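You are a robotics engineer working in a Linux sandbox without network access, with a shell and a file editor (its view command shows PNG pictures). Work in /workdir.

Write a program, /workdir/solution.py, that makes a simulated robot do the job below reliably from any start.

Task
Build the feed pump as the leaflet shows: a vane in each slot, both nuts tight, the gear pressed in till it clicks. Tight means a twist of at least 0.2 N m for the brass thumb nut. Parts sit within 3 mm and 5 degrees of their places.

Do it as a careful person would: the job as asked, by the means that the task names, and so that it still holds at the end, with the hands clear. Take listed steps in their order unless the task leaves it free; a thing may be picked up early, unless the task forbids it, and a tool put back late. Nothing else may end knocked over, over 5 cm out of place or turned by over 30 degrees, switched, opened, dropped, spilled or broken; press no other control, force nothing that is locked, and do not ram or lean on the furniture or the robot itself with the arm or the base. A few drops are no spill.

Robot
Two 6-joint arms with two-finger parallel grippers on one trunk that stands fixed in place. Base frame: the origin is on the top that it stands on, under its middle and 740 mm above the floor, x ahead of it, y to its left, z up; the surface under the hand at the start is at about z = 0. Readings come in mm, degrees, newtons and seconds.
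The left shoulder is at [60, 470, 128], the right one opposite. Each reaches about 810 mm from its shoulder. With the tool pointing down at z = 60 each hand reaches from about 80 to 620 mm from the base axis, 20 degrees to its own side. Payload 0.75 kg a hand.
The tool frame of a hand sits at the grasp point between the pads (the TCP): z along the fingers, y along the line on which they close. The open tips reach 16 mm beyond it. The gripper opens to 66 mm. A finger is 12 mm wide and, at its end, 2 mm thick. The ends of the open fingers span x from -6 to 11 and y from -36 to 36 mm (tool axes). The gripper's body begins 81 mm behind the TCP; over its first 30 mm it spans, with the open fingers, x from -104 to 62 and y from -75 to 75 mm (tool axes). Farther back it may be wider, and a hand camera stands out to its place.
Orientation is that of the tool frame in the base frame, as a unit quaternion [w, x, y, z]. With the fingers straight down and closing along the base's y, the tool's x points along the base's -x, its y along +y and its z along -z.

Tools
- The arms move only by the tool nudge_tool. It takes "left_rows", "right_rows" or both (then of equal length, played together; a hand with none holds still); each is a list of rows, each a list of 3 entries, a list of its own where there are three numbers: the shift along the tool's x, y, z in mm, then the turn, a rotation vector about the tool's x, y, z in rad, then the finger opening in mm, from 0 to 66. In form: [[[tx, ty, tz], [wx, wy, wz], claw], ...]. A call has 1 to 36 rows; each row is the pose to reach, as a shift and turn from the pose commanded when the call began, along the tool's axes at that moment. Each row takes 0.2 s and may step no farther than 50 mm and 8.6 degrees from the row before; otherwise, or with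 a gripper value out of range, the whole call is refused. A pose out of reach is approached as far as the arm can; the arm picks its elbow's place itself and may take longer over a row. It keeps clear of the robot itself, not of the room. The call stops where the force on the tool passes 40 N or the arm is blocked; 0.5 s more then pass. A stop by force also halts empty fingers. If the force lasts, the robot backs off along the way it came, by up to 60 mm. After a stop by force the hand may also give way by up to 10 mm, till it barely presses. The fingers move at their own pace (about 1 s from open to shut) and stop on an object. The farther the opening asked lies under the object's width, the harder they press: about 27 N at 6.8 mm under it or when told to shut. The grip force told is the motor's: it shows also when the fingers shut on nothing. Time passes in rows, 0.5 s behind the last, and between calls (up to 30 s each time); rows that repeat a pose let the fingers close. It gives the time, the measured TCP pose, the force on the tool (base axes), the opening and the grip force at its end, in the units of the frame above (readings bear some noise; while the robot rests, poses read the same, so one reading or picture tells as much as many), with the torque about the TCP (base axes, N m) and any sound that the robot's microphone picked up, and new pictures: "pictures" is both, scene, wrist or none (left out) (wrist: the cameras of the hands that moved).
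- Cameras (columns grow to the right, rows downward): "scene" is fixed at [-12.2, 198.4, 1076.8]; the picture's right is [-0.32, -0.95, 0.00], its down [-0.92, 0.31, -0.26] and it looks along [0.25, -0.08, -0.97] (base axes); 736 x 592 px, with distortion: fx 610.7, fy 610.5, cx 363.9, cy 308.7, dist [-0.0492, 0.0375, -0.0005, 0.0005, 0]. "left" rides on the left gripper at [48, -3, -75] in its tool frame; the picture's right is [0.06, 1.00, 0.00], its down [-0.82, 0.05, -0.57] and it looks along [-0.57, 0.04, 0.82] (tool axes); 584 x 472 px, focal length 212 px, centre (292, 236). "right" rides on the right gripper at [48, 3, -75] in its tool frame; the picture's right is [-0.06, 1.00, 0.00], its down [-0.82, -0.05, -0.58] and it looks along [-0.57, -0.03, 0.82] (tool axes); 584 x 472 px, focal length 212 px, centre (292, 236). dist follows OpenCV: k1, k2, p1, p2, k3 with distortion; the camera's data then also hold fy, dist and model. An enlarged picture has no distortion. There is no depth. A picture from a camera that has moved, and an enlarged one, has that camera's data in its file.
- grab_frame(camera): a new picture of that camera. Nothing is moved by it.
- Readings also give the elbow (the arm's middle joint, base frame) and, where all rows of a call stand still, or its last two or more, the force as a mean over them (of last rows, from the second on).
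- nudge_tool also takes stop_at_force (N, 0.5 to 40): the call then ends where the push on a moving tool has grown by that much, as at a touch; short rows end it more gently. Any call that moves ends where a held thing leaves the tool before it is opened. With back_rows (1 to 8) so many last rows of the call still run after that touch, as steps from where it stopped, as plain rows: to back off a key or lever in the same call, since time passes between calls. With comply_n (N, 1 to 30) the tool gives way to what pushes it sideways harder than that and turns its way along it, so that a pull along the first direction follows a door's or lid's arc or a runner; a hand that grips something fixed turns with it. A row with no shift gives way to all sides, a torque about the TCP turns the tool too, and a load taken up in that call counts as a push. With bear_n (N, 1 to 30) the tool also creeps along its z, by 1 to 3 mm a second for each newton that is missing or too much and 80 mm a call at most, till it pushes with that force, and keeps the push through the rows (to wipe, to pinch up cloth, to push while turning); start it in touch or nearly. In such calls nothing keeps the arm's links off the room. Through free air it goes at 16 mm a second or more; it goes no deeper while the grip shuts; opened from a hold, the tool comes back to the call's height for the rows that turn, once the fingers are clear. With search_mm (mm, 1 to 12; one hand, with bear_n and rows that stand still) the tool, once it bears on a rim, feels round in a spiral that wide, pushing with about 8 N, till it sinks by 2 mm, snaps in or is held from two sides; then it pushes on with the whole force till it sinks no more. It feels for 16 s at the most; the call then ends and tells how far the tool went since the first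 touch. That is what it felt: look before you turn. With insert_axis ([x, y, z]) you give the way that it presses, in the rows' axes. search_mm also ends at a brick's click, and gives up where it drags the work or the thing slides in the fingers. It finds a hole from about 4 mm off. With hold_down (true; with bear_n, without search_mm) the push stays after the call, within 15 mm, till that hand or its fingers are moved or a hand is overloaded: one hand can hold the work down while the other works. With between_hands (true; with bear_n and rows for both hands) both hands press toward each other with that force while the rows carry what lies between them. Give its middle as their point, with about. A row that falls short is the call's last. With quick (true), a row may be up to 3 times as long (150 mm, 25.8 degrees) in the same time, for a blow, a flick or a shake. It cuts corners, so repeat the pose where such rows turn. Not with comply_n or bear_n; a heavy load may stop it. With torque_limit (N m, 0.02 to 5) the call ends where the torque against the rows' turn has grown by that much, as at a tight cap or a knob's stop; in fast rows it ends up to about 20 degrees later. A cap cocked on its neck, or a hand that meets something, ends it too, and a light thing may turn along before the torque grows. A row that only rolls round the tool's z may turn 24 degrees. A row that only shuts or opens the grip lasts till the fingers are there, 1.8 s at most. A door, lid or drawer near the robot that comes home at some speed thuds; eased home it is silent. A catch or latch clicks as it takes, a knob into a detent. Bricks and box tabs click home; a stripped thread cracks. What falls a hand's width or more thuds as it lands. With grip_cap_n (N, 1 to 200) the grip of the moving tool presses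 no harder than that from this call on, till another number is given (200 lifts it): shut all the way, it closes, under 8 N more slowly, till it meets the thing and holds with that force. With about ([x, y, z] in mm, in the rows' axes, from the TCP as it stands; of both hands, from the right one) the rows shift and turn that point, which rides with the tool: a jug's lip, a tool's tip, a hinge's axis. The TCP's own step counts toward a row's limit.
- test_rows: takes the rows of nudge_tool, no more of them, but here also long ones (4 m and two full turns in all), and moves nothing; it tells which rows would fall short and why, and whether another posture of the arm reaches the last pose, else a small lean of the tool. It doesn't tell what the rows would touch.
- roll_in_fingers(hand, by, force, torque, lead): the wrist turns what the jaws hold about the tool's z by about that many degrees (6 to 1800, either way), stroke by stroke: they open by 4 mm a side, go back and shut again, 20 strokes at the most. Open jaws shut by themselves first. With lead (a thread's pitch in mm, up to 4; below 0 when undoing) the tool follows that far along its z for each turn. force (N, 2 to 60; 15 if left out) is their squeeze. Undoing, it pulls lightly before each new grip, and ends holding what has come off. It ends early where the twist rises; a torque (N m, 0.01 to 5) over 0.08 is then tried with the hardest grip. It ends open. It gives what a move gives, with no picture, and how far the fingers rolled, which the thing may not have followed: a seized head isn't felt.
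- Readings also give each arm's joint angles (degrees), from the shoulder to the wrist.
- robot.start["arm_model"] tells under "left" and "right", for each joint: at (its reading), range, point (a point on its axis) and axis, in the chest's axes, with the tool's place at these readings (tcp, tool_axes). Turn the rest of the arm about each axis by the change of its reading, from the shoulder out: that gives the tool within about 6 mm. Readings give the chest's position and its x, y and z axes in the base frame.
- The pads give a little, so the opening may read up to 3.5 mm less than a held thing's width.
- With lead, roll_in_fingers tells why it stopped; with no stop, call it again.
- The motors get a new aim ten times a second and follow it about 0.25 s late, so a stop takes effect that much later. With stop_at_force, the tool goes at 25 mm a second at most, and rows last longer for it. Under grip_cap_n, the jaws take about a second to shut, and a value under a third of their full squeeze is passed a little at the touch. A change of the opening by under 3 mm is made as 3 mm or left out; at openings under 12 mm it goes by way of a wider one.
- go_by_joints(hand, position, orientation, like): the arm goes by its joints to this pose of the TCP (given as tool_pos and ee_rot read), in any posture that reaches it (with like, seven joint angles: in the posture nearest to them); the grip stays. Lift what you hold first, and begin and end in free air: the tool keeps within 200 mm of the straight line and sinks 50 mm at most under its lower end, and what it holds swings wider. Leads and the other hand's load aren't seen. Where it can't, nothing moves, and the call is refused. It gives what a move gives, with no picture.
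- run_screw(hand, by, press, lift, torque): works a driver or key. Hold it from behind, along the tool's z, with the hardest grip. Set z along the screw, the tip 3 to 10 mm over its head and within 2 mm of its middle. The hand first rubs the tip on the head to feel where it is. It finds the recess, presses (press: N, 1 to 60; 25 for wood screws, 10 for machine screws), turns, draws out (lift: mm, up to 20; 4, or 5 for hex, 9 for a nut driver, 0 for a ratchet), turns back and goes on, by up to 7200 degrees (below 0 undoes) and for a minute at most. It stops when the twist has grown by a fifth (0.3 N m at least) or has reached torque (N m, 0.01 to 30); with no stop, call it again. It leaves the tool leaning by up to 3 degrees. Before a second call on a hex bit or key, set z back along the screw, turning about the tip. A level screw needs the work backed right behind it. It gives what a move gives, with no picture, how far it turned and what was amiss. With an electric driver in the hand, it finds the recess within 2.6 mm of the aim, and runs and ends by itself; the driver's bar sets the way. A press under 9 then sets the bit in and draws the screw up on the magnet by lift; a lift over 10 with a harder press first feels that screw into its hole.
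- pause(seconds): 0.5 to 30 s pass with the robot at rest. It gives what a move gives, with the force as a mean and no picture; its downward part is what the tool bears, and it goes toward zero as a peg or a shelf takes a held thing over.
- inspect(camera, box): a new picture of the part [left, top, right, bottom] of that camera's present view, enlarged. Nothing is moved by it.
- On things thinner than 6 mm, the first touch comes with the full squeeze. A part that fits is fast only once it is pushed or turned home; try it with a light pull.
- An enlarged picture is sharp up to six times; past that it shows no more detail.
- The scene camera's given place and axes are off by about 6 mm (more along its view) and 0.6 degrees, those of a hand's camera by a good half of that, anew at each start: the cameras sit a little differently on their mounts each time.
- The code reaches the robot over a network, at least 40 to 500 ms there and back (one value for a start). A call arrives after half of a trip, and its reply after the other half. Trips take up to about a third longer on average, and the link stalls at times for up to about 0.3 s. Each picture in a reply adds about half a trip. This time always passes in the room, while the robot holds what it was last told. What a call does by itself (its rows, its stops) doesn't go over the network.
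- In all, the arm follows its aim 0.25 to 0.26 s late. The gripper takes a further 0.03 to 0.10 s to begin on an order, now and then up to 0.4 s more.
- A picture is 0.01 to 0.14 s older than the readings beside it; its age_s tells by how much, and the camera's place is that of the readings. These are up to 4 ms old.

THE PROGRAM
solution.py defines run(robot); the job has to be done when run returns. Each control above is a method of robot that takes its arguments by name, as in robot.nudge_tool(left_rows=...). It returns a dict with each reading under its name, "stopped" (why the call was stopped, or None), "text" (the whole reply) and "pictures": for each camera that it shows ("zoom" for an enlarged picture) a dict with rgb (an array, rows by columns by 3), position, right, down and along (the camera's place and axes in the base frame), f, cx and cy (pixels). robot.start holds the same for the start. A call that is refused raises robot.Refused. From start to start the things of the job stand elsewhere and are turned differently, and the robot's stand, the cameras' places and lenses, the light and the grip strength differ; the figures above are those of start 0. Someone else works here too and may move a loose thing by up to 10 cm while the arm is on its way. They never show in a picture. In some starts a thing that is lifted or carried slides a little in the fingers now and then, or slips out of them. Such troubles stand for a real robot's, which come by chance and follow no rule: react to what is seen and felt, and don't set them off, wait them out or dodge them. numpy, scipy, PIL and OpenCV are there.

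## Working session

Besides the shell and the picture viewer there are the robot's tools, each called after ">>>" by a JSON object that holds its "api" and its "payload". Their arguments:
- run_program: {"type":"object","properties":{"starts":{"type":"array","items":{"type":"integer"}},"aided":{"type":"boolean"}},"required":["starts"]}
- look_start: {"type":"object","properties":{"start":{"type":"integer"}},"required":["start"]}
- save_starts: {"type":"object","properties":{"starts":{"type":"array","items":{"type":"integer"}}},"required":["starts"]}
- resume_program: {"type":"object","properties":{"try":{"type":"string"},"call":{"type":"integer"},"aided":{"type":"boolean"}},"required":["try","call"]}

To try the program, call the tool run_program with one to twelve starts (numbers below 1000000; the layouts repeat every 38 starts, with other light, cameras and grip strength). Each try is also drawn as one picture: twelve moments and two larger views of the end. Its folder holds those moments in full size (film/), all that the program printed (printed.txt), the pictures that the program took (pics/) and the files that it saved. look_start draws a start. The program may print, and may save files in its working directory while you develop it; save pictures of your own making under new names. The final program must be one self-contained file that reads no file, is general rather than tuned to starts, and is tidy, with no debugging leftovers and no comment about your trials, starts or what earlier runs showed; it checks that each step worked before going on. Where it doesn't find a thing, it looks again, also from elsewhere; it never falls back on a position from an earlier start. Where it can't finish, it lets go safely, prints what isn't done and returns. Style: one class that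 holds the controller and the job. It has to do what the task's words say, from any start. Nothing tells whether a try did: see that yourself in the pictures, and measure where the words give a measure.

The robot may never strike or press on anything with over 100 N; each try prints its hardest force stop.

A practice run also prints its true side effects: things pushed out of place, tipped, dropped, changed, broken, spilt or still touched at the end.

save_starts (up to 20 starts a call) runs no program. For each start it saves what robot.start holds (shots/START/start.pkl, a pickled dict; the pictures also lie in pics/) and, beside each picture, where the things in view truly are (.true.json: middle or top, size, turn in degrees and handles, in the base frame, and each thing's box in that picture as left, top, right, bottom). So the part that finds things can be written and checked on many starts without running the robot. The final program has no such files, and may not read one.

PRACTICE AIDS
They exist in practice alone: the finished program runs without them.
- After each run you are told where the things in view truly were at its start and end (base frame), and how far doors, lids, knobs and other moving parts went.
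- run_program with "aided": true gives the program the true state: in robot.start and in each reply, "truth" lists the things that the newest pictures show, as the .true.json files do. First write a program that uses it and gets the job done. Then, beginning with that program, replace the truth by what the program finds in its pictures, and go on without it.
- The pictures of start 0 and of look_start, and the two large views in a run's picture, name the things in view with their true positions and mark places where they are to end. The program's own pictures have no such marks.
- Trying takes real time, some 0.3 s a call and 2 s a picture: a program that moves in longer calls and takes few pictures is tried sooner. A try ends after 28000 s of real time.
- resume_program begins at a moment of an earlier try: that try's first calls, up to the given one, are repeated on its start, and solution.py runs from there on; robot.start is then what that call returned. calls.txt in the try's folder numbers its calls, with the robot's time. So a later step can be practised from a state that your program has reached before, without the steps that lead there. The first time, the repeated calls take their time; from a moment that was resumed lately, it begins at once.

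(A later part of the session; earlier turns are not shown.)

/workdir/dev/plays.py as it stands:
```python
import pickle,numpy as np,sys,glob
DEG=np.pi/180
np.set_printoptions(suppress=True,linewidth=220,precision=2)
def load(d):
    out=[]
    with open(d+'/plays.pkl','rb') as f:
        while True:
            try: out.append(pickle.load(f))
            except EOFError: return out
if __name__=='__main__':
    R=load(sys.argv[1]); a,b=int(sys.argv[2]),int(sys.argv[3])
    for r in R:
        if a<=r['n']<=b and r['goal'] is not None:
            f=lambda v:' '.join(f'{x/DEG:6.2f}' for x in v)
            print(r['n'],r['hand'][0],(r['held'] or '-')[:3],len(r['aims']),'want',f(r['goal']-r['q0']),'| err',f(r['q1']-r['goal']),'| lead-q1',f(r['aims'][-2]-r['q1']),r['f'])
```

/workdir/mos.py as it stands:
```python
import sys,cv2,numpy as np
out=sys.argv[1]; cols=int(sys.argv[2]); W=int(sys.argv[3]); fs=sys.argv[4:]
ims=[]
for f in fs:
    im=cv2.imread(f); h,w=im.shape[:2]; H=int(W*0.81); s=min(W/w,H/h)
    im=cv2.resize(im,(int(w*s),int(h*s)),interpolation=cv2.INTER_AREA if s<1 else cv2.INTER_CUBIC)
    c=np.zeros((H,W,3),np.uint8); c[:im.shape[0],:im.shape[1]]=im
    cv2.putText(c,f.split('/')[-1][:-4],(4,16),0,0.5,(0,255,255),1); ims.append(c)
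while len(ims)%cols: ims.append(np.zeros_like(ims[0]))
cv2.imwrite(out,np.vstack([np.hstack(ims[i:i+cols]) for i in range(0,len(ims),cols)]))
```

```bash
cd /workdir && cut -c1-200 runs/033_start95/log.txt | sed 's/  */ /g'
```

```text
[350 t582 r336] sight l block True #120 score 0.85 seen 0.35 inn [-0.18 0.21 -0.28 -0.26 0.7 -0.21] at [337.4 37.1 -0.2 124.1]
[351 t582 r337] sight l nut True #121 score 0.84 seen 1.00 inn [-0.14 -0.36 2.15 0.15 -0.04 -0. ] at [-37.2 0.5 74.4 -90. ]
[352 t585 r338] settle True 0 [-0.47 -0.66 1.59] -> [-0.47 -0.66 1.59 -0.21 -0.05 -0.01]
[354 t588 r340] lower True 2 18.4 -> [0.2 0.1 0.9] [-1.1, 3.5, -2.1] 
[354 t588 r340] settle True 0 [0.2 0.06 0.88] -> [ 0.2 0.06 0.88 0.01 -0.02 0.05]
[354 t588 r340] start tq [-0.1, 0.0, -0.01] f [-1.1, 3.5, -2.1] w 35.6 g 0.0 lag [ 0. -1.47 -0.36 0.03 0.03 0.06] axis [0.3 0.7 0.6]
[354 t588 r340] [ 57.58 42.62 50.89 0.07 86.3 121.62]
[355 t588 r341] TRUE block [332.0, 38.0, 41.0] 123.0 tilt 0 [0.0, 82.0]
[355 t588 r341] TRUE nut [137.0, -291.0, 8.0] 170.0 tilt 0 [0.0, 15.0]
[355 t588 r341] TRUE nut [352.0, 7.0, 82.0] 59.0 tilt 0 [74.0, 89.0]
[356 t591 r348] stroke 0 tq [-0.1, -0.09, 0.02] f [-1.7, 1.4, -0.7] w 25.4 g 8.8 lag [ -0.09 -1.48 -0.27 0.07 -0.02 383.13] axis [-0.4 -0. 1. ]
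[357 t594 r350] back tq [-0.12, -0.07, -0.01] f [-2.5, 4.4, -1.2] w 34.4 g 0.0 lag [-0.11 -1.49 -0.19 0.13 -0.27 0.46] axis [-0.5 0.7 1.3]
[358 t597 r357] stroke 1 tq [-0.05, 0.02, 0.01] f [-0.5, 1.4, -0.7] w 25.1 g 9.4 lag [ -0.05 -1.44 -0.37 0.04 0.03 383.25] axis [-0.2 0.3 0.8]
[359 t599 r359] back tq [0.06, -0.03, 0.0] f [0.9, -1.1, 0.2] w 34.1 g 0.1 lag [-0.04 -1.44 -0.32 0.06 -0.07 0.72] axis [-0.1 0.7 1.1]
[360 t599 r360] TRUE block [332.0, 38.0, 41.0] 123.0 tilt 0 [0.0, 82.0]
[360 t599 r360] TRUE nut [137.0, -291.0, 8.0] 170.0 tilt 0 [0.0, 15.0]
[360 t599 r360] TRUE nut [352.0, 7.0, 81.0] 38.0 tilt 0 [73.0, 88.0]
[361 t602 r367] stroke 2 tq [-0.14, -0.01, 0.06] f [-3.4, 4.4, -1.5] w 25.1 g 9.1 lag [ -0.09 -1.51 -0.19 0.09 -0.1 382.97] axis [-0.3 -0. 1.1]
[362 t605 r370] back tq [-0.1, -0.05, -0.01] f [0.4, 0.8, -0.2] w 34.1 g 0.0 lag [-0.08 -1.54 0.01 0.18 -0.2 0.65] axis [0.4 0.1 1.9]
[363 t608 r375] stroke 3 tq [0.04, 0.06, 0.03] f [0.5, -2.5, 0.0] w 25.1 g 7.1 lag [ -0.04 -1.43 -0.27 0.15 -0.07 383.27] axis [0.2 0.5 1.4]
[364 t610 r378] back tq [0.07, 0.06, -0.01] f [1.9, -3.3, 1.5] w 34.1 g 0.0 lag [-0.03 -1.45 -0.21 0.02 -0.03 0.65] axis [0.2 0.2 1.6]
[365 t610 r379] TRUE block [332.0, 38.0, 41.0] 123.0 tilt 0 [0.0, 82.0]
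[365 t610 r379] TRUE nut [137.0, -291.0, 8.0] 170.0 tilt 0 [0.0, 15.0]
[365 t610 r379] TRUE nut [352.0, 7.0, 79.0] 16.0 tilt 0 [72.0, 87.0]
[366 t613 r386] stroke 4 tq [-0.01, -0.05, 0.04] f [-1.5, 0.7, 0.9] w 25.3 g 9.4 lag [ -0.06 -1.52 -0.31 0.15 0. 383.19] axis [0.1 0.4 0.4]
[367 t616 r388] back tq [-0.09, -0.03, 0.04] f [0.1, 0.7, -1.3] w 34.3 g 0.0 lag [-0.04 -1.54 -0.2 0.07 0. 0.77] axis [0.3 0.2 0.7]
[368 t619 r396] stroke 5 tq [0.16, 0.07, 0.05] f [1.4, -2.2, -0.1] w 25.1 g 9.2 lag [ -0.04 -1.65 -0.1 0.06 -0.17 383.28] axis [-0.1 0.2 0.2]
[369 t621 r398] back tq [-0.09, -0.06, -0.01] f [-2.1, 1.5, 0.3] w 34.1 g 0.1 lag [-0.03 -1.62 -0.23 0.08 0.08 0.72] axis [ 0.5 0.2 -0.2]
[370 t621 r399] TRUE block [332.0, 38.0, 41.0] 123.0 tilt 0 [0.0, 82.0]
[370 t621 r399] TRUE nut [137.0, -291.0, 8.0] 170.0 tilt 0 [0.0, 15.0]
[370 t621 r399] TRUE nut [352.0, 7.0, 78.0] -6.0 tilt 0 [71.0, 86.0]
[371 t624 r405] stroke 6 tq [0.11, 0.1, 0.0] f [2.7, -4.4, 0.9] w 25.2 g 6.8 lag [ -0.01 -1.57 -0.47 -0.01 0.25 383.22] axis [ 0. 0.1 -0.9]
[372 t627 r407] back tq [-0.1, -0.06, 0.0] f [-1.2, 0.8, -0.7] w 34.2 g 0.0 lag [-0.04 -1.56 -0.4 0.06 0.11 0.82] axis [ 0.1 0.5 -0.5]
[373 t630 r413] stroke 7 tq [0.09, 0.1, 0.03] f [1.2, -1.6, -0.7] w 25.1 g 6.1 lag [ -0.04 -1.57 -0.42 0. 0.13 383.1 ] axis [-0.3 0.2 -0.7]
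[374 t632 r416] back tq [0.06, 0.01, -0.01] f [0.2, -2.5, 0.6] w 34.1 g 0.1 lag [-0.05 -1.58 -0.18 0.02 -0.07 0.89] axis [-0. 0.2 0.4]
[375 t632 r416] TRUE block [332.0, 38.0, 41.0] 123.0 tilt 0 [0.0, 82.0]
[375 t632 r416] TRUE nut [137.0, -291.0, 8.0] 170.0 tilt 0 [0.0, 15.0]
[375 t632 r416] TRUE nut [352.0, 7.0, 77.0] -27.0 tilt 0 [69.0, 84.0]
[376 t636 r422] stroke 8 tq [0.07, 0.06, 0.0] f [0.9, -2.2, -0.1] w 25.3 g 9.2 lag [ -0.03 -1.55 -0.38 0.11 0.14 383.1 ] axis [ 0.3 0.3 -0.3]
[377 t638 r425] back tq [0.08, 0.04, -0.02] f [-0.1, -1.0, -0.2] w 34.3 g 0.1 lag [-0.04 -1.53 -0.03 0.02 -0.11 0.64] axis [ 0.3 -0.2 1.7]
[378 t641 r432] stroke 9 tq [0.15, 0.12, 0.0] f [1.1, -1.6, 1.8] w 25.3 g 9.4 lag [ -0.05 -1.56 -0.1 0.1 -0.17 383.15] axis [0.1 0.2 1.1]
[379 t644 r434] back tq [0.03, 0.01, 0.01] f [0.8, -1.7, 0.7] w 34.3 g 0.0 lag [-0.03 -1.53 -0.01 0.06 -0.1 0.82] axis [ 0.5 -0.1 1.8]
[380 t644 r435] TRUE block [332.0, 38.0, 41.0] 123.0 tilt 0 [0.0, 82.0]
[380 t644 r435] TRUE nut [137.0, -291.0, 8.0] 170.0 tilt 0 [0.0, 15.0]
[380 t644 r435] TRUE nut [352.0, 7.0, 75.0] -48.0 tilt 0 [68.0, 83.0]
[381 t646 r444] stroke 10 tq [0.16, 0.09, -0.01] f [0.7, -2.0, 0.6] w 25.0 g 8.5 lag [ -0.04 -1.53 -0.34 0.1 0. 383.15] axis [-0. 0.5 0.1]
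[382 t649 r447] back tq [-0.04, -0.11, -0.02] f [-3.0, 4.3, -1.6] w 34.0 g 0.1 lag [-0.05 -1.53 -0.18 -0.03 -0.27 0.72] axis [-0.6 0.7 0.9]
[383 t652 r452] stroke 11 tq [-0.09, -0.05, 0.1] f [-0.7, 2.8, 0.7] w 25.7 g 11.4 lag [ -0.04 -1.5 -0.28 0.15 -0.06 382.75] axis [0.2 0.6 0.7]
[384 t655 r454] back tq [-0.07, -0.03, 0.0] f [-0.2, -0.5, -0.2] w 34.4 g 0.1 lag [-0.04 -1.52 -0.08 0.02 -0.21 0.64] axis [-0. 0.3 1.6]
[385 t655 r455] TRUE block [332.0, 38.0, 41.0] 123.0 tilt 0 [0.0, 82.0]
[385 t655 r455] TRUE nut [137.0, -291.0, 8.0] 170.0 tilt 0 [0.0, 15.0]
[385 t655 r455] TRUE nut [352.0, 7.0, 74.0] 47.0 tilt 0 [67.0, 82.0]
[386 t656 r457] hard tq [-0.08, -0.13, 0.03] f [-3.1, 3.6, -0.2] w 24.5 g 32.7 lag [ 0.01 -1.54 0. -0.08 -0.3 0.26] axis [0. 0.4 1.8]
[387 t657 r458] fine 0 tq [0.11, 0.2, 0.06] f [0.3, -2.0, 4.6] w 24.5 g 33.1 lag [ 0.01 -1.52 -0.04 -0.08 -0.27 1.26] axis [0. 0.4 1.8]
[388 t658 r460] fine 1 tq [0.19, 0.22, 0.24] f [1.1, -2.0, 4.3] w 24.5 g 32.9 lag [ 0.01 -1.51 -0.06 -0.08 -0.24 2.44] axis [0.1 0.4 1.8]
[389 t659 r461] fine 2 tq [0.18, 0.18, 0.26] f [1.2, -2.1, 5.6] w 24.5 g 32.8 lag [ 0.01 -1.49 -0.1 -0.09 -0.2 4.53] axis [0.1 0.3 1.8]
[390 t660 r463] fine 3 tq [0.14, 0.16, 0.25] f [-0.7, -1.7, 5.0] w 24.5 g 33.0 lag [ 0.01 -1.46 -0.15 -0.08 -0.17 6.34] axis [0. 0.4 1.8]
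[391 t660 r464] TRUE block [332.0, 38.0, 41.0] 123.0 tilt 0 [0.0, 82.0]
[391 t660 r464] TRUE nut [137.0, -291.0, 8.0] 170.0 tilt 0 [0.0, 15.0]
[391 t660 r464] TRUE nut [352.0, 7.0, 74.0] 45.0 tilt 0 [67.0, 82.0]
[392 t661 r466] fine 4 tq [0.17, 0.15, 0.31] f [0.4, -2.0, 4.0] w 24.5 g 33.4 lag [-0.01 -1.47 -0.12 -0.04 -0.18 8.35] axis [0.1 0.4 1.8]
[393 t662 r468] fine 5 tq [-0.07, -0.04, 0.3] f [-0.4, -0.4, -0.2] w 24.5 g 32.7 lag [-0.01 -1.47 -0.12 -0.04 -0.18 10.56] axis [0.1 0.4 1.8]
[394 t662 r469] fine 6 tq [-0.04, 0.0, 0.35] f [-0.2, 0.5, 0.0] w 24.5 g 32.5 lag [-0.01 -1.48 -0.1 -0.03 -0.21 12.29] axis [0. 0.4 1.8]
[395 t663 r471] fine 7 tq [-0.07, 0.01, 0.36] f [-3.1, 3.8, 0.1] w 24.5 g 32.8 lag [-0.02 -1.49 -0.09 0.02 -0.24 14.48] axis [0.1 0.5 1.8]
[396 t663 r472] TRUE block [332.0, 38.0, 41.0] 123.0 tilt 0 [0.0, 82.0]
[396 t663 r472] TRUE nut [137.0, -291.0, 8.0] 170.0 tilt 0 [0.0, 15.0]
[396 t663 r472] TRUE nut [352.0, 7.0, 74.0] 42.0 tilt 0 [67.0, 82.0]
[397 t664 r473] fine 8 tq [0.19, 0.19, 0.34] f [2.8, -3.6, 6.8] w 24.5 g 32.7 lag [-0.01 -1.38 -0.32 -0.03 -0.02 16.22] axis [0.1 0.5 1.7]
[398 t665 r475] fine 9 tq [-0.11, -0.05, 0.32] f [-0.8, 1.3, 1.1] w 24.5 g 33.4 lag [-0. -1.37 -0.31 -0.04 -0.02 18.24] axis [0.1 0.5 1.8]
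[399 t666 r476] fine 10 tq [-0.12, -0.04, 0.37] f [-0.1, 1.1, -0.2] w 24.5 g 32.8 lag [-0.02 -1.37 -0.32 0.01 -0.02 20.24] axis [0.1 0.5 1.8]
[400 t667 r478] fine 11 tq [-0.1, -0.06, 0.35] f [0.3, 1.0, 0.0] w 24.5 g 32.3 lag [-0.02 -1.37 -0.32 0.01 -0.02 22.15] axis [0.1 0.5 1.8]
[401 t667 r479] TRUE block [332.0, 38.0, 41.0] 123.0 tilt 0 [0.0, 82.0]
[401 t667 r479] TRUE nut [137.0, -291.0, 8.0] 170.0 tilt 0 [0.0, 15.0]
[401 t667 r479] TRUE nut [352.0, 7.0, 74.0] 39.0 tilt 0 [67.0, 82.0]
[402 t668 r480] fine 12 tq [-0.11, 0.0, 0.38] f [-1.0, 1.4, 0.6] w 24.6 g 32.8 lag [-0.02 -1.37 -0.3 0.04 -0.01 28.13] axis [0.2 0.4 1.8]
[403 t669 r482] fine 13 tq [-0.04, 0.01, 0.4] f [-1.0, 1.5, -0.9] w 24.8 g 33.3 lag [-0.03 -1.37 -0.3 0.05 -0.01 33.97] axis [0.2 0.4 1.8]
[404 t670 r483] fine 14 tq [0.04, 0.07, 0.39] f [0.6, 0.0, 0.2] w 24.8 g 33.5 lag [-0.02 -1.4 -0.25 0.1 -0.07 40.03] axis [0.4 0.6 1.8]
[405 t671 r484] fine 15 tq [-0.03, 0.07, 0.33] f [0.0, 0.9, 0.5] w 24.8 g 33.0 lag [ 0.09 -1.41 -0.26 -0.01 -0.04 46.39] axis [1. 0.9 1.7]
[406 t671 r486] TRUE block [332.0, 38.0, 41.0] 123.0 tilt 0 [0.0, 82.0]
[406 t671 r486] TRUE nut [137.0, -291.0, 8.0] 170.0 tilt 0 [0.0, 15.0]
[406 t671 r486] TRUE nut [352.0, 7.0, 74.0] 35.0 tilt 0 [67.0, 82.0]
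[407 t672 r487] fine 16 tq [-0.06, -0.06, 0.22] f [-0.4, 1.2, 0.1] w 24.8 g 33.1 lag [ 0.06 -1.41 -0.23 0.16 -0.05 52.39] axis [1.3 1. 1.8]
[408 t673 r488] fine 17 tq [0.04, 0.07, 0.22] f [1.6, -2.6, -0.6] w 24.8 g 32.9 lag [ 0.15 -1.4 -0.24 0.03 -0.03 58.89] axis [1.7 1.2 1.9]
[409 t674 r490] fine 18 tq [0.04, 0.05, 0.18] f [1.6, -1.0, 0.1] w 24.8 g 32.9 lag [ 0.15 -1.44 -0.16 0.19 -0.07 65.04] axis [2.2 1.3 1.9]
[410 t675 r491] fine 19 tq [0.03, -0.03, 0.2] f [1.5, -1.5, 0.3] w 24.6 g 33.4 lag [ 0.19 -1.41 -0.21 0.05 0.02 70.83] axis [2.2 1.1 1.9]
[411 t675 r492] TRUE block [332.0, 38.0, 41.0] 123.0 tilt 0 [0.0, 82.0]
[411 t675 r492] TRUE nut [137.0, -291.0, 8.0] 170.0 tilt 0 [0.0, 15.0]
[411 t675 r492] TRUE nut [352.0, 7.0, 74.0] 35.0 tilt 0 [67.0, 82.0]
[412 t676 r494] fine 20 tq [0.1, 0.04, 0.29] f [1.8, -1.0, 0.2] w 24.5 g 33.1 lag [ 0.18 -1.41 -0.22 0.18 -0.01 76.59] axis [2.5 1.5 1.9]
[413 t677 r495] fine 21 tq [0.07, -0.01, 0.36] f [0.4, -0.9, 0.0] w 24.4 g 32.6 lag [ 0.24 -1.43 -0.18 -0. 0. 82.43] axis [2.5 1.3 1.9]
[414 t678 r497] fine 22 tq [0.11, 0.04, 0.33] f [1.8, -1.4, -0.1] w 24.3 g 32.7 lag [ 0.24 -1.42 -0.2 0.09 0.11 88.39] axis [3. 1.1 1.9]
[415 t679 r498] fine 23 tq [0.14, 0.14, 0.36] f [3.9, -5.2, 1.1] w 24.4 g 33.3 lag [ 0.25 -1.45 -0.16 0.08 0.14 94.35] axis [3.1 1. 1.8]
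[416 t679 r499] TRUE block [332.0, 38.0, 41.0] 123.0 tilt 0 [0.0, 82.0]
[416 t679 r499] TRUE nut [137.0, -291.0, 8.0] 170.0 tilt 0 [0.0, 15.0]
[416 t679 r499] TRUE nut [352.0, 7.0, 74.0] 34.0 tilt 0 [67.0, 82.0]
[417 t680 r501] unload tq [0.12, 0.03, -0.21] f [3.7, -3.4, 2.6] w 24.4 g 32.7 lag [ 0.24 -1.43 -0.2 0.09 0.17 91.4 ] axis [3. 0.9 1.8]
[418 t681 r502] open tq [0.07, 0.0, 0.01] f [2.0, -3.2, 1.3] w 40.4 g 0.1 lag [ 0.2 -1.43 -0.22 0.03 0.21 90.42] axis [2.6 0.6 1.7]
[421 t688 r505] TRUE block [332.0, 38.0, 41.0] 123.0 tilt 0 [0.0, 82.0]
[421 t688 r505] TRUE nut [137.0, -291.0, 8.0] 170.0 tilt 0 [0.0, 15.0]
[421 t688 r505] TRUE nut [352.0, 7.0, 74.0] 34.0 tilt 0 [67.0, 82.0]
```

```bash
cd /workdir && sed -n '/STEP fit_part nut/,/STEP tighten/p' runs/032_start87/log.txt | cut -c1-190 | sed 's/  */ /g' | head -75
```

```text
[361 t660 r409] STEP fit_part nut
[361 t660 r411] PLAN nut left cost 0.0 pick 0.0 lean 0 open 42 from [199. 145. 0.] direct 1.8s
[363 t671 r415] sight l nut True #128 score 0.85 seen 1.00 inn [-0.04 0.24 2.98 0.6 0.21 0. ] at [199.6 144.5 0. -1.9]
[365 t674 r417] sight l nut True #129 score 0.84 seen 1.00 inn [-0.46 0.75 1.96 0.3 -0.07 -0. ] at [199.4 144.6 0.1 -5.6]
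[366 t677 r418] settle True 1 [-0.37 1.23 -1.06] -> [ 0.29 -0.82 0.12 -0.12 -0.27 -0.17]
[369 t683 r420] lower True 3 18.9 -> [-0.1 -0.3 -2.5] [0.3, 0.1, -0.5] 
[371 t686 r421] settle True 2 [-0.11 -0.31 -2.48] -> [-0.19 0.3 -0.46 -0.11 0.18 0.12]
[372 t687 r422] closed 24.8
[375 t693 r426] sight l block True #130 score 0.78 seen 0.47 inn [-0.01 0.59 -1.53 0.43 0.21 -0.04] at [317.2 37.1 -0.1 -81.1]
[377 t696 r428] held nut True #131 score 0.77/0.78 seen 0.88 change [ 0.19 0.05 0.38 -0.18 0.41 -0. ] w 24.7
[378 t696 r429] sight l block True #132 score 0.86 seen 0.27 inn [ 0.01 0.15 -0.2 0.42 0.3 0.01] at [317.3 37.1 -0.1 -81.1]
[380 t699 r431] sight l block True #133 score 0.85 seen 0.26 inn [ 0.06 0.39 -0.35 0.59 -0.02 0. ] at [317.3 37.1 -0.1 -81.1]
[386 t710 r438] settle True 6 [-0.74 -0.55 -2.26] -> [-0.1 0.22 0.12 0.1 0.14 -0.08]
[388 t714 r446] lower False 2 9.9 -> [-0.5 0.6 -5.2] [-2.6, 2.6, 2.1] swing
[391 t718 r453] held nut True #134 score 0.77/0.80 seen 0.87 change [ 0.43 0.02 0.32 -0.07 4.3 -0.09] w 24.7
[392 t718 r454] sight l block True #135 score 0.81 seen 0.26 inn [-0.68 0.87 -1.8 2.18 0.39 0.04] at [317.3 36.5 -0.1 -81. ]
[394 t721 r456] sight l block True #136 score 0.82 seen 0.28 inn [-0.09 1.27 -1.37 2.21 0.05 0.03] at [317.3 36.2 -0.1 -80.9]
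[400 t731 r463] settle False 6 [-0.86 0.62 -0.73] -> [-0.88 0.26 -0.51 0.13 0.09 -0.17]
[402 t735 r469] lower False 2 10.5 -> [-0.5 -0.2 -7.1] [-2.3, 2.6, -0.7] swing
[405 t739 r472] held nut True #137 score 0.75/0.80 seen 0.86 change [-0.09 -0.02 0.1 0.09 -0.11 -0. ] w 24.7
[406 t739 r473] sight l block True #138 score 0.81 seen 0.36 inn [-1.12 1.43 -0.65 1.74 2.22 -0.19] at [318.1 36. -0.1 -81.2]
[408 t742 r475] sight l block True #139 score 0.82 seen 0.36 inn [-1.79 0.14 2.15 -0.78 2.63 0.15] at [318.6 36.1 -0. -81.3]
[414 t752 r481] settle False 6 [-0.85 1.21 -2.81] -> [0.04 0.55 0.26 0.05 0.32 0.17]
[416 t756 r487] lower False 2 9.7 -> [ 0. -0.1 -5.3] [-2.0, 3.7, 1.4] swing
[419 t760 r493] held nut True #140 score 0.75/0.80 seen 0.88 change [-0.01 -0. 0.06 0.05 0.23 -0.01] w 24.7
[420 t760 r494] sight l block True #141 score 0.81 seen 0.37 inn [-0.85 1.1 -4.94 1.83 2.24 0.13] at [319.6 36.1 -0.1 -81.1]
[422 t763 r496] sight l block True #142 score 0.75 seen 0.32 inn [ 0.08 -0.37 -3.14 -0.17 -1.22 -0.04] at [318.8 36.3 -0.1 -81. ]
[427 t772 r502] settle True 5 [-0.82 0.15 -4.6 ] -> [-0.32 0.04 -0.05 0.54 -0.23 0.06]
[429 t776 r509] lower False 2 10.0 -> [-2.2 0.2 -7.2] [-0.9, -0.8, 7.9] swing
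[432 t780 r514] held nut True #143 score 0.68/0.80 seen 0.88 change [ 1.34 -0.03 -1.31 -0.08 2.78 -0.13] w 24.7
[433 t780 r515] sight l block True #144 score 0.81 seen 0.30 inn [ 0.01 0.66 -4.22 1.96 0.6 -0.23] at [319.1 35.7 -0.1 -81. ]
[435 t783 r516] sight l block True #145 score 0.71 seen 0.30 inn [ 0.89 -0.26 -1.54 -0.86 -1.31 0.06] at [319. 36. -0.1 -81. ]
[439 t790 r520] settle True 4 [-1.18 0.34 -2.02] -> [ 0.19 -0.15 -0.71 0.01 -0.16 0.16]
[440 t792 r523] lower False 1 10.7 -> [-0.1 0.3 -9.4] [-0.6, 1.2, 0.9] swing
[443 t796 r527] held nut True #146 score 0.81 seen 0.86 change [-0.04 -0.03 0.04 0.1 -0.01 -0.01] w 24.7
[444 t796 r528] sight l block True #147 score 0.77 seen 0.33 inn [-0.15 0.96 -3.44 1.78 0.48 -0.2 ] at [319.1 35.5 -0.1 -81. ]
[446 t799 r530] sight l block True #148 score 0.79 seen 0.29 inn [-0.02 1.27 -3.03 1.85 0.32 -0.14] at [319.1 35.3 -0.1 -81. ]
[450 t806 r534] settle True 4 [-0.49 0.02 -4.57] -> [ 0.27 -0.05 -0.94 0.13 -0.14 -0.16]
[451 t808 r536] lower False 1 11.0 -> [-0.2 0.4 -9.8] [-1.5, 1.0, 1.7] swing
[454 t812 r540] held nut True #149 score 0.81 seen 0.86 change [ 0.01 0.03 -0.01 -0.08 0.06 0.01] w 24.7
[455 t812 r541] sight l block True #150 score 0.79 seen 0.33 inn [-0.21 1.13 -3.01 1.51 0.4 -0.13] at [319.2 35.2 -0.1 -81. ]
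[457 t815 r543] sight l block True #151 score 0.73 seen 0.34 inn [ 0.43 -0.16 -0.79 -0.68 -0.96 -0.09] at [318.8 35.6 -0.1 -81. ]
[461 t822 r548] settle True 4 [ 0. 1.04 -2.28] -> [-0.24 -0.13 -0.05 -0.11 0.06 0.04]
[462 t824 r551] lower False 1 10.1 -> [-0.4 0.5 -9.8] [-1.7, 1.9, 1.2] swing
[463 t826 r554] TROUBLE RuntimeError('the nut does not go in')
[463 t826 r554] CHECKPOINT 10
[467 t833 r559] held nut True #152 score 0.80/0.80 seen 0.88 change [-0.02 0.04 0.25 -0.05 1.18 -0. ] w 24.7
[470 t839 r563] lower True 3 25.8 -> [-0.3 0.3 -0.5] [-1.8, 1.1, -1.2] 
[470 t839 r563] settle True 0 [-0.3 0.28 -0.46] -> [-0.3 0.28 -0.46 -0.03 0.17 0.12]
[473 t845 r566] lower False 3 18.5 -> [ -2.4 2.6 -11.5] [-0.5, 1.1, 4.7] 
[477 t852 r569] STEP fit_part nut
[479 t855 r571] sight l block True #153 score 0.65 seen 0.82 inn [-0.25 -0.35 0.86 -0.23 -0.43 0.05] at [318.5 35.6 -0.1 -80.8]
[479 t855 r572] finds l #154 ['nut~1 0.72 a0.43', 'nut~1 0.70 a0.82', 'nut 0.67 a0.99', 'nut~1 0.64 a0.87', 'nut~0 0.59 a0.78']
[480 t855 r574] ident nut -> nut~1 #155 ['rotor 0.09', 'rotor~0 0.15', 'rotor~1 0.37', 'rotor~2 0.07', 'nut 0.13', 'nut~0 0.14', 'nut~1 0.71', 'nut~2 0.11', 'gear 0.11', 'gear~0 0.09', 'ge
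[480 t855 r574] enter nut False old [ 0.23 -1.39 1.49 6.17 1.01 0. ]
[481 t855 r575] ident nut -> None #156 ['rotor 0.13', 'rotor~0 0.34', 'rotor~1 0.30', 'rotor~2 0.14', 'nut 0.16', 'nut~0 0.35', 'nut~1 0.40', 'nut~2 0.11', 'gear 0.23', 'gear~0 0.13', 'gea
[482 t855 r576] ident nut -> nut #157 ['rotor 0.11', 'rotor~0 0.13', 'rotor~1 0.12', 'rotor~2 0.10', 'nut 0.68', 'nut~0 0.56', 'nut~1 0.28', 'nut~2 0.44', 'gear 0.41', 'gear~0 0.16', 'gear
[482 t855 r576] enter nut True new [ 0. 0. 10.62 -0.42 -0.2 -0. ]
[483 t855 r577] ident nut -> rotor~1 #158 ['rotor 0.14', 'rotor~0 0.13', 'rotor~1 0.70', 'rotor~2 0.21', 'nut 0.14', 'nut~0 0.27', 'nut~1 0.46', 'nut~2 0.09', 'gear 0.14', 'gear~0 0.14', '
[483 t855 r577] enter rotor False old None
[484 t855 r579] ident nut -> nut~1 #159 ['rotor 0.12', 'rotor~0 0.26', 'rotor~1 0.29', 'rotor~2 0.23', 'nut 0.16', 'nut~0 0.46', 'nut~1 0.65', 'nut~2 0.15', 'gear 0.26', 'gear~0 0.14', 'ge
[484 t855 r579] enter nut False old None
[484 t855 r580] PLAN nut left cost 0.0 pick 0.0 lean 0 open 42 from [408. 130. 0.] direct 1.6s
[486 t867 r583] sight l nut True #160 score 0.86 seen 1.00 inn [-2.61 1.82 4.28 0.06 0.04 0. ] at [405.9 131.4 0.1 -5.6]
[488 t870 r584] sight l nut True #161 score 0.84 seen 1.00 inn [-0.99 1.07 2.54 0.11 -0.4 -0. ] at [405.6 132. 0.1 -3. ]
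[489 t873 r585] settle True 1 [-0.85 0.94 0.47] -> [ 0.27 0.12 2.28 -0.15 -0.04 0.05]
[491 t877 r587] lower True 2 16.7 -> [-0.4 -0. 0.8] [-0.2, -0.3, -0.2] 
[491 t877 r587] settle True 0 [-0.42 -0.03 0.85] -> [-0.42 -0.03 0.85 -0.12 0.01 -0.05]
[492 t878 r587] closed 24.7
[495 t884 r591] sight l block True #162 score 0.75 seen 0.49 inn [-0.69 1.22 -1.5 0.28 0.11 -0.48] at [318. 36.3 -0.2 -80.9]
[497 t887 r594] held nut True #163 score 0.77/0.76 seen 0.86 change [ 0.01 0.03 -0.22 -0.16 0.04 0. ] w 24.7
[498 t887 r594] sight l block True #164 score 0.85 seen 0.27 inn [-0.21 0.04 -0.6 0.27 0.15 -0.15] at [318. 36.3 -0.2 -80.9]
[500 t890 r596] sight l block True #165 score 0.87 seen 0.26 inn [-0.13 0.35 -0.71 0.43 -0.04 -0.02] at [318. 36.2 -0.2 -80.9]
[503 t896 r599] settle True 3 [-0.58 0.5 -2.07] -> [-0.19 0.09 0.35 0.03 0.03 -0.08]
[505 t900 r606] lower False 2 9.7 -> [-0.1 -0.1 -5.8] [-1.2, 2.1, 0.6] swing
```

```bash
cd /workdir && python dev/plays.py runs/032_start87 384 408 | cut -c1-230; ls runs/032_start87/f13[1-8]* ; cd runs/032_start87 && python ../../mos.py /tmp/m.png 3 480 f131* f133* f134* f135* f136* f138*
```

```text
384 l nut 4 want   0.04  -0.39   0.15   0.00   0.00   0.16 | err  -0.04   0.36  -0.16  -0.05   0.02  -0.15 | lead-q1   0.07  -2.71   0.16   0.09  -0.12   0.14 [2.2, -3.3, -0.1]
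385 l nut 4 want   0.00  -0.42   0.19   0.14   0.00   0.15 | err  -0.01   0.31  -0.13   0.03  -0.03   0.00 | lead-q1  -0.04  -2.66   0.13   0.10  -0.07  -0.01 [0.4, 0.1, 0.2]
386 l nut 5 want   0.00   0.93   0.00   0.00   0.00   0.00 | err  -0.03  -0.28  -0.35   0.05   0.43  -0.15 | lead-q1  -0.03   0.00   0.04  -0.01  -0.53   0.03 [-0.7, 0.3, 2.8]
387 l nut 5 want   0.00   0.93   0.00   0.00   0.00   0.00 | err  -0.02  -0.50  -0.46   0.03   0.41  -0.02 | lead-q1  -0.03   0.22   0.15   0.02  -0.51  -0.10 [-2.6, 2.6, 2.1]
388 l nut 5 want   0.00  -0.37  -0.96  -0.00   1.33   0.00 | err  -0.09   0.17  -0.07   0.02   0.02  -0.05 | lead-q1   0.03  -2.52  -0.55   0.02   0.05  -0.02 [-1.4, 2.0, -1.8]
389 l nut 5 want   0.11  -0.91   0.12  -0.04   0.22   0.09 | err   0.01   0.62  -0.11  -0.03   0.25   0.03 | lead-q1   0.02  -2.97   0.12  -0.02  -0.19  -0.04 [-1.0, 1.1, -1.2]
392 l nut 5 want   0.27  -3.13   5.71  -0.48  -7.46   0.43 | err  -0.03   0.35  -0.50   0.06   0.15  -0.03 | lead-q1   0.07  -2.80   0.52  -0.11  -0.46   0.03 [1.2, -2.8, 0.3]
394 l nut 4 want   0.05  -0.09   0.19   0.00   0.00   0.07 | err   0.13   0.07  -0.15  -0.09   0.14   0.00 | lead-q1  -0.09  -2.52   0.17   0.14  -0.28  -0.00 [-0.9, 1.9, -1.7]
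395 l nut 4 want  -0.08   0.00   0.00   0.00   0.00   0.07 | err  -0.07   0.01  -0.08   0.00   0.09  -0.20 | lead-q1  -0.07  -1.43  -0.21   0.04  -0.24   0.20 [-1.3, 1.5, -1.4]
396 l nut 4 want   0.07  -0.39   0.83   0.00  -0.96   0.26 | err  -0.07   0.25  -0.24   0.08  -0.07  -0.27 | lead-q1   0.11  -2.70   0.26  -0.04  -0.25   0.26 [2.1, -3.1, 0.3]
397 l nut 4 want   0.06  -0.28   0.29   0.00   0.00   0.26 | err  -0.06   0.23  -0.21   0.00  -0.07  -0.26 | lead-q1   0.10  -2.68   0.23   0.04  -0.08   0.26 [2.9, -3.8, 0.3]
398 l nut 4 want   0.09  -0.33   0.31   0.00   0.00   0.32 | err  -0.04   0.31  -0.33  -0.11   0.10  -0.33 | lead-q1   0.07  -2.76   0.34   0.16  -0.24   0.32 [1.2, -1.4, -0.7]
399 l nut 4 want   0.00  -0.34   0.29   0.00   0.00   0.47 | err  -0.02   0.15  -0.21  -0.06  -0.03  -0.09 | lead-q1  -0.03  -2.60   0.23   0.10  -0.12   0.09 [2.1, -1.6, 0.3]
400 l nut 5 want   0.00   0.95   0.00   0.00   0.00   0.00 | err  -0.01  -0.48  -0.16   0.09   0.17   0.06 | lead-q1  -0.04   0.10  -0.13  -0.05  -0.31  -0.17 [-3.0, 3.2, -0.8]
401 l nut 5 want   0.00   0.95   0.00   0.00   0.00   0.00 | err  -0.01  -0.82  -0.17  -0.02   0.40  -0.11 | lead-q1  -0.04   0.45  -0.12   0.06  -0.55  -0.01 [-2.3, 2.6, -0.7]
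402 l nut 5 want   0.00  -0.40  -0.94   0.00   1.34  -0.01 | err  -0.11   0.09   0.17   0.14  -0.22  -0.17 | lead-q1   0.05  -2.54  -0.77  -0.04   0.24  -0.05 [-0.4, 0.6, -1.4]
403 l nut 5 want   0.19  -0.44  -0.36  -0.19   0.56   0.10 | err  -0.01   0.25  -0.04  -0.04   0.14   0.04 | lead-q1   0.05  -2.70  -0.56  -0.00  -0.11  -0.05 [0.4, -0.7, -0.3]
406 l nut 5 want  -0.13   0.34   0.64   0.14  -0.97  -0.42 | err  -0.17   0.10  -0.57   0.14   0.28  -0.34 | lead-q1   0.03  -0.51   0.59  -0.01  -0.61   0.12 [1.0, -0.6, -0.4]
408 l nut 4 want   0.00  -0.31   1.05   0.00  -0.96   0.17 | err  -0.28   0.11  -0.11   0.13  -0.13  -0.37 | lead-q1   0.23  -2.60   0.13  -0.09  -0.21   0.37 [0.9, -3.0, 0.4]
runs/032_start87/f131_held.jpg
runs/032_start87/f132_block.jpg
runs/032_start87/f133_block.jpg
runs/032_start87/f134_held.jpg
runs/032_start87/f135_block.jpg
runs/032_start87/f136_block.jpg
runs/032_start87/f137_held.jpg
runs/032_start87/f138_block.jpg
```

View /tmp/m.png

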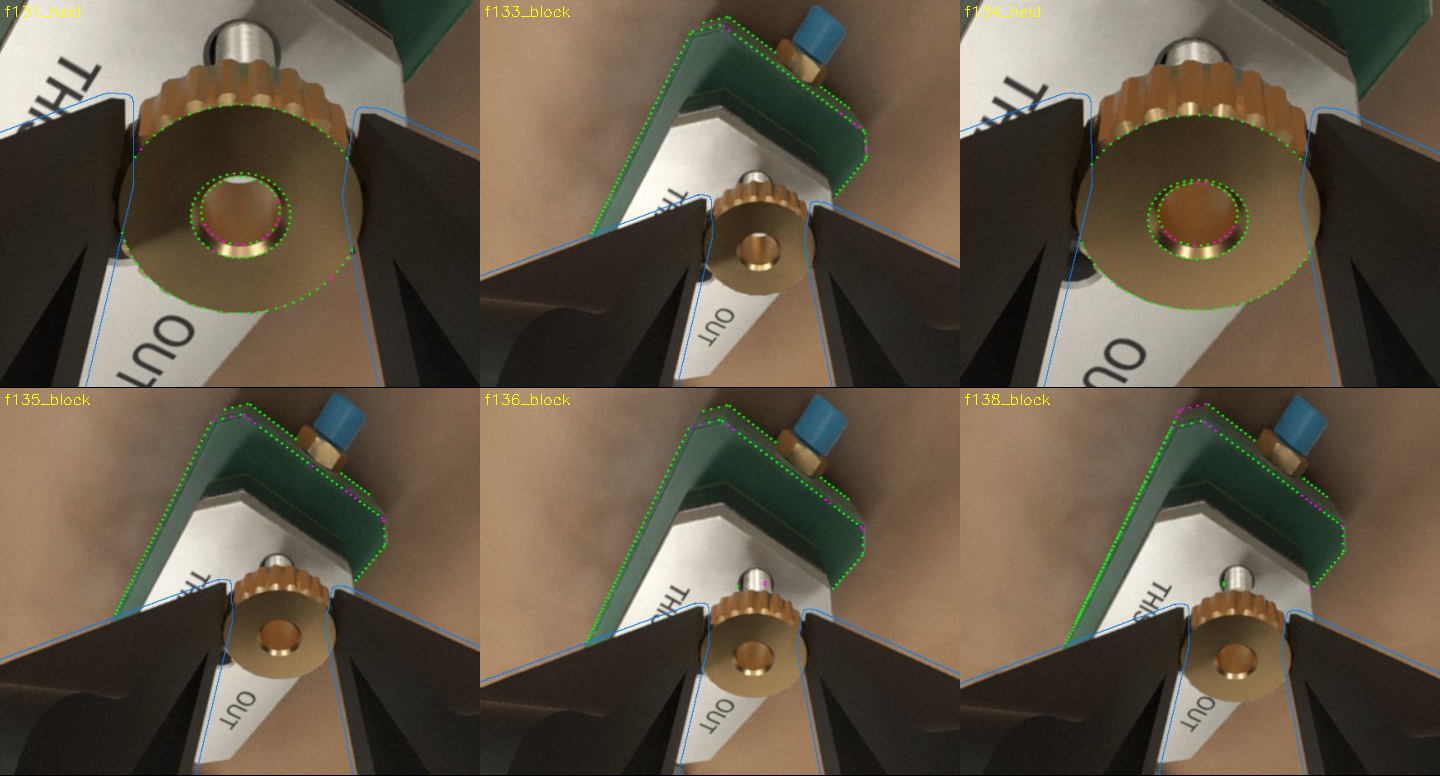

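```bash
cd /workdir && python dev/plays.py runs/032_start87 436 462 | cut -c1-200 | grep -E "^(438|439|440|449|450|460|461) "; sed -n '/^\[505/,/STEP tighten/p' runs/032_start87/log.txt | cut -c1-150 | sed 's/  */ /g' | head -20; for d in runs/032_* runs/031_* runs/030_* runs/029_* runs/028_*; do echo $d $(awk '/STEP fit_part/{k=$NF} /lower/&&/swing/{printf "%s:%s ",k,substr($5,1,1)}' $d/log.txt); done
```

```text
438 l nut 4 want   0.00   0.08   0.00  -0.21   0.00   0.20 | err   0.03  -0.06  -0.04   0.03   0.15  -0.16 | lead-q1  -0.02  -0.32  -0.31  -0.10  -0.27   0.25 [-1.0, 1.7, -1.7]
439 l nut 5 want   0.00   0.96   0.00   0.00   0.00   0.00 | err   0.01  -0.69  -0.18  -0.03   0.17   0.01 | lead-q1  -0.00   0.31  -0.17   0.06  -0.28  -0.03 [-0.6, 1.2, 0.9]
440 l nut 5 want   0.00  -0.42  -0.92   0.00   1.34  -0.01 | err   0.02   0.26  -0.19  -0.04   0.04   0.02 | lead-q1  -0.00  -2.72  -0.47   0.14   0.01  -0.14 [1.1, -1.4, 0.5]
449 l nut 4 want  -0.18   0.00   0.00   0.00   0.00  -0.38 | err   0.06  -0.04  -0.02  -0.00   0.13   0.26 | lead-q1  -0.13  -1.37  -0.33   0.04  -0.25  -0.36 [-0.5, 1.3, -1.8]
450 l nut 5 want   0.00   0.96   0.00   0.00   0.00   0.00 | err  -0.06  -0.79  -0.06   0.10  -0.01  -0.10 | lead-q1   0.07   0.42  -0.29  -0.07  -0.11   0.11 [-1.5, 1.0, 1.7]
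460 l nut 4 want   0.00   0.00   0.17  -0.12   0.00   0.00 | err   0.02  -0.04  -0.03  -0.12  -0.09  -0.02 | lead-q1  -0.01  -1.34  -0.04   0.05  -0.01   0.06 [-1.1, 1.0, -0.7]
461 l nut 6 want   0.00   0.96   0.00   0.00   0.00   0.00 | err   0.02  -0.90  -0.04   0.01  -0.02   0.01 | lead-q1  -0.01   0.55  -0.33   0.01  -0.08   0.03 [-1.7, 1.9, 1.2]
[505 t900 r606] lower False 2 9.7 -> [-0.1 -0.1 -5.8] [-1.2, 2.1, 0.6] swing
[508 t904 r610] held nut True #166 score 0.76/0.77 seen 0.86 change [-0.06 0.06 0.32 -0.2 1.45 -0.01] w 24.7
[509 t904 r611] sight l block True #167 score 0.85 seen 0.26 inn [-0.25 0.6 -1.11 0.56 -0.3 -0.12] at [317.9 36.4 -0.2 -81. ]
[511 t907 r613] sight l block True #168 score 0.84 seen 0.26 inn [ 0.13 -0.16 -0.55 0.34 -0.15 0.03] at [317.9 36.2 -0.2 -81. ]
[512 t909 r614] settle True 1 [-0.6 0.37 -0.98] -> [-0.16 0.03 0.14 0.03 -0.19 0.15]
[514 t912 r619] lower True 2 9.9 -> [ 0.2 -1.1 -1.2] [1.4, -1.1, -0.4] swing
[515 t914 r622] lower True 1 2.9 -> [ 0.2 -0.8 -2.1] [-0.5, 0.2, 1.7] 
[520 t920 r629] sight l block True #169 score 0.70 seen 0.44 inn [-0.33 0.31 -0.01 1.64 0.77 0.08] at [318. 35.8 -0.2 -81. ]
[521 t920 r629] sight l nut True #170 score 0.77 seen 1.00 inn [-0.92 1.59 2.43 -0.43 -0.24 0. ] at [-37.9 -0.2 74.4 60. ]
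[521 t920 r629] seated nut True
[521 t920 r629] CHECKPOINT 11
[521 t920 r629] STEP tighten
runs/032_start48 plate:T liner:T rotor:T vane:T vane:T vane:T vane:T cover:T nut:T nut:F nut:F nut:F nut:F nut:T gear:T
runs/032_start77 plate:T liner:T rotor:T vane:T vane:T vane:T
runs/032_start78 plate:T liner:T rotor:T vane:T vane:T vane:T
runs/032_start84 plate:T liner:T rotor:T vane:T vane:T vane:T vane:T cover:T nut:F nut:F nut:F nut:F nut:F nut:T nut:T gear:T
runs/032_start87 plate:T liner:T rotor:T vane:T vane:T vane:T vane:F vane:F vane:F vane:F vane:F vane:T cover:T nut:F nut:F nut:F nut:F nut:F nut:F nut:F nut:F nut:T nut:T
runs/032_start95 plate:T liner:T rotor:T vane:T vane:T vane:T vane:T cover:T nut:F nut:T nut:F nut:T gear:F gear:F gear:T
runs/031_start48
runs/030_start48
runs/029_start39
runs/029_start48
runs/029_start59
runs/029_start72
runs/028_start48
```

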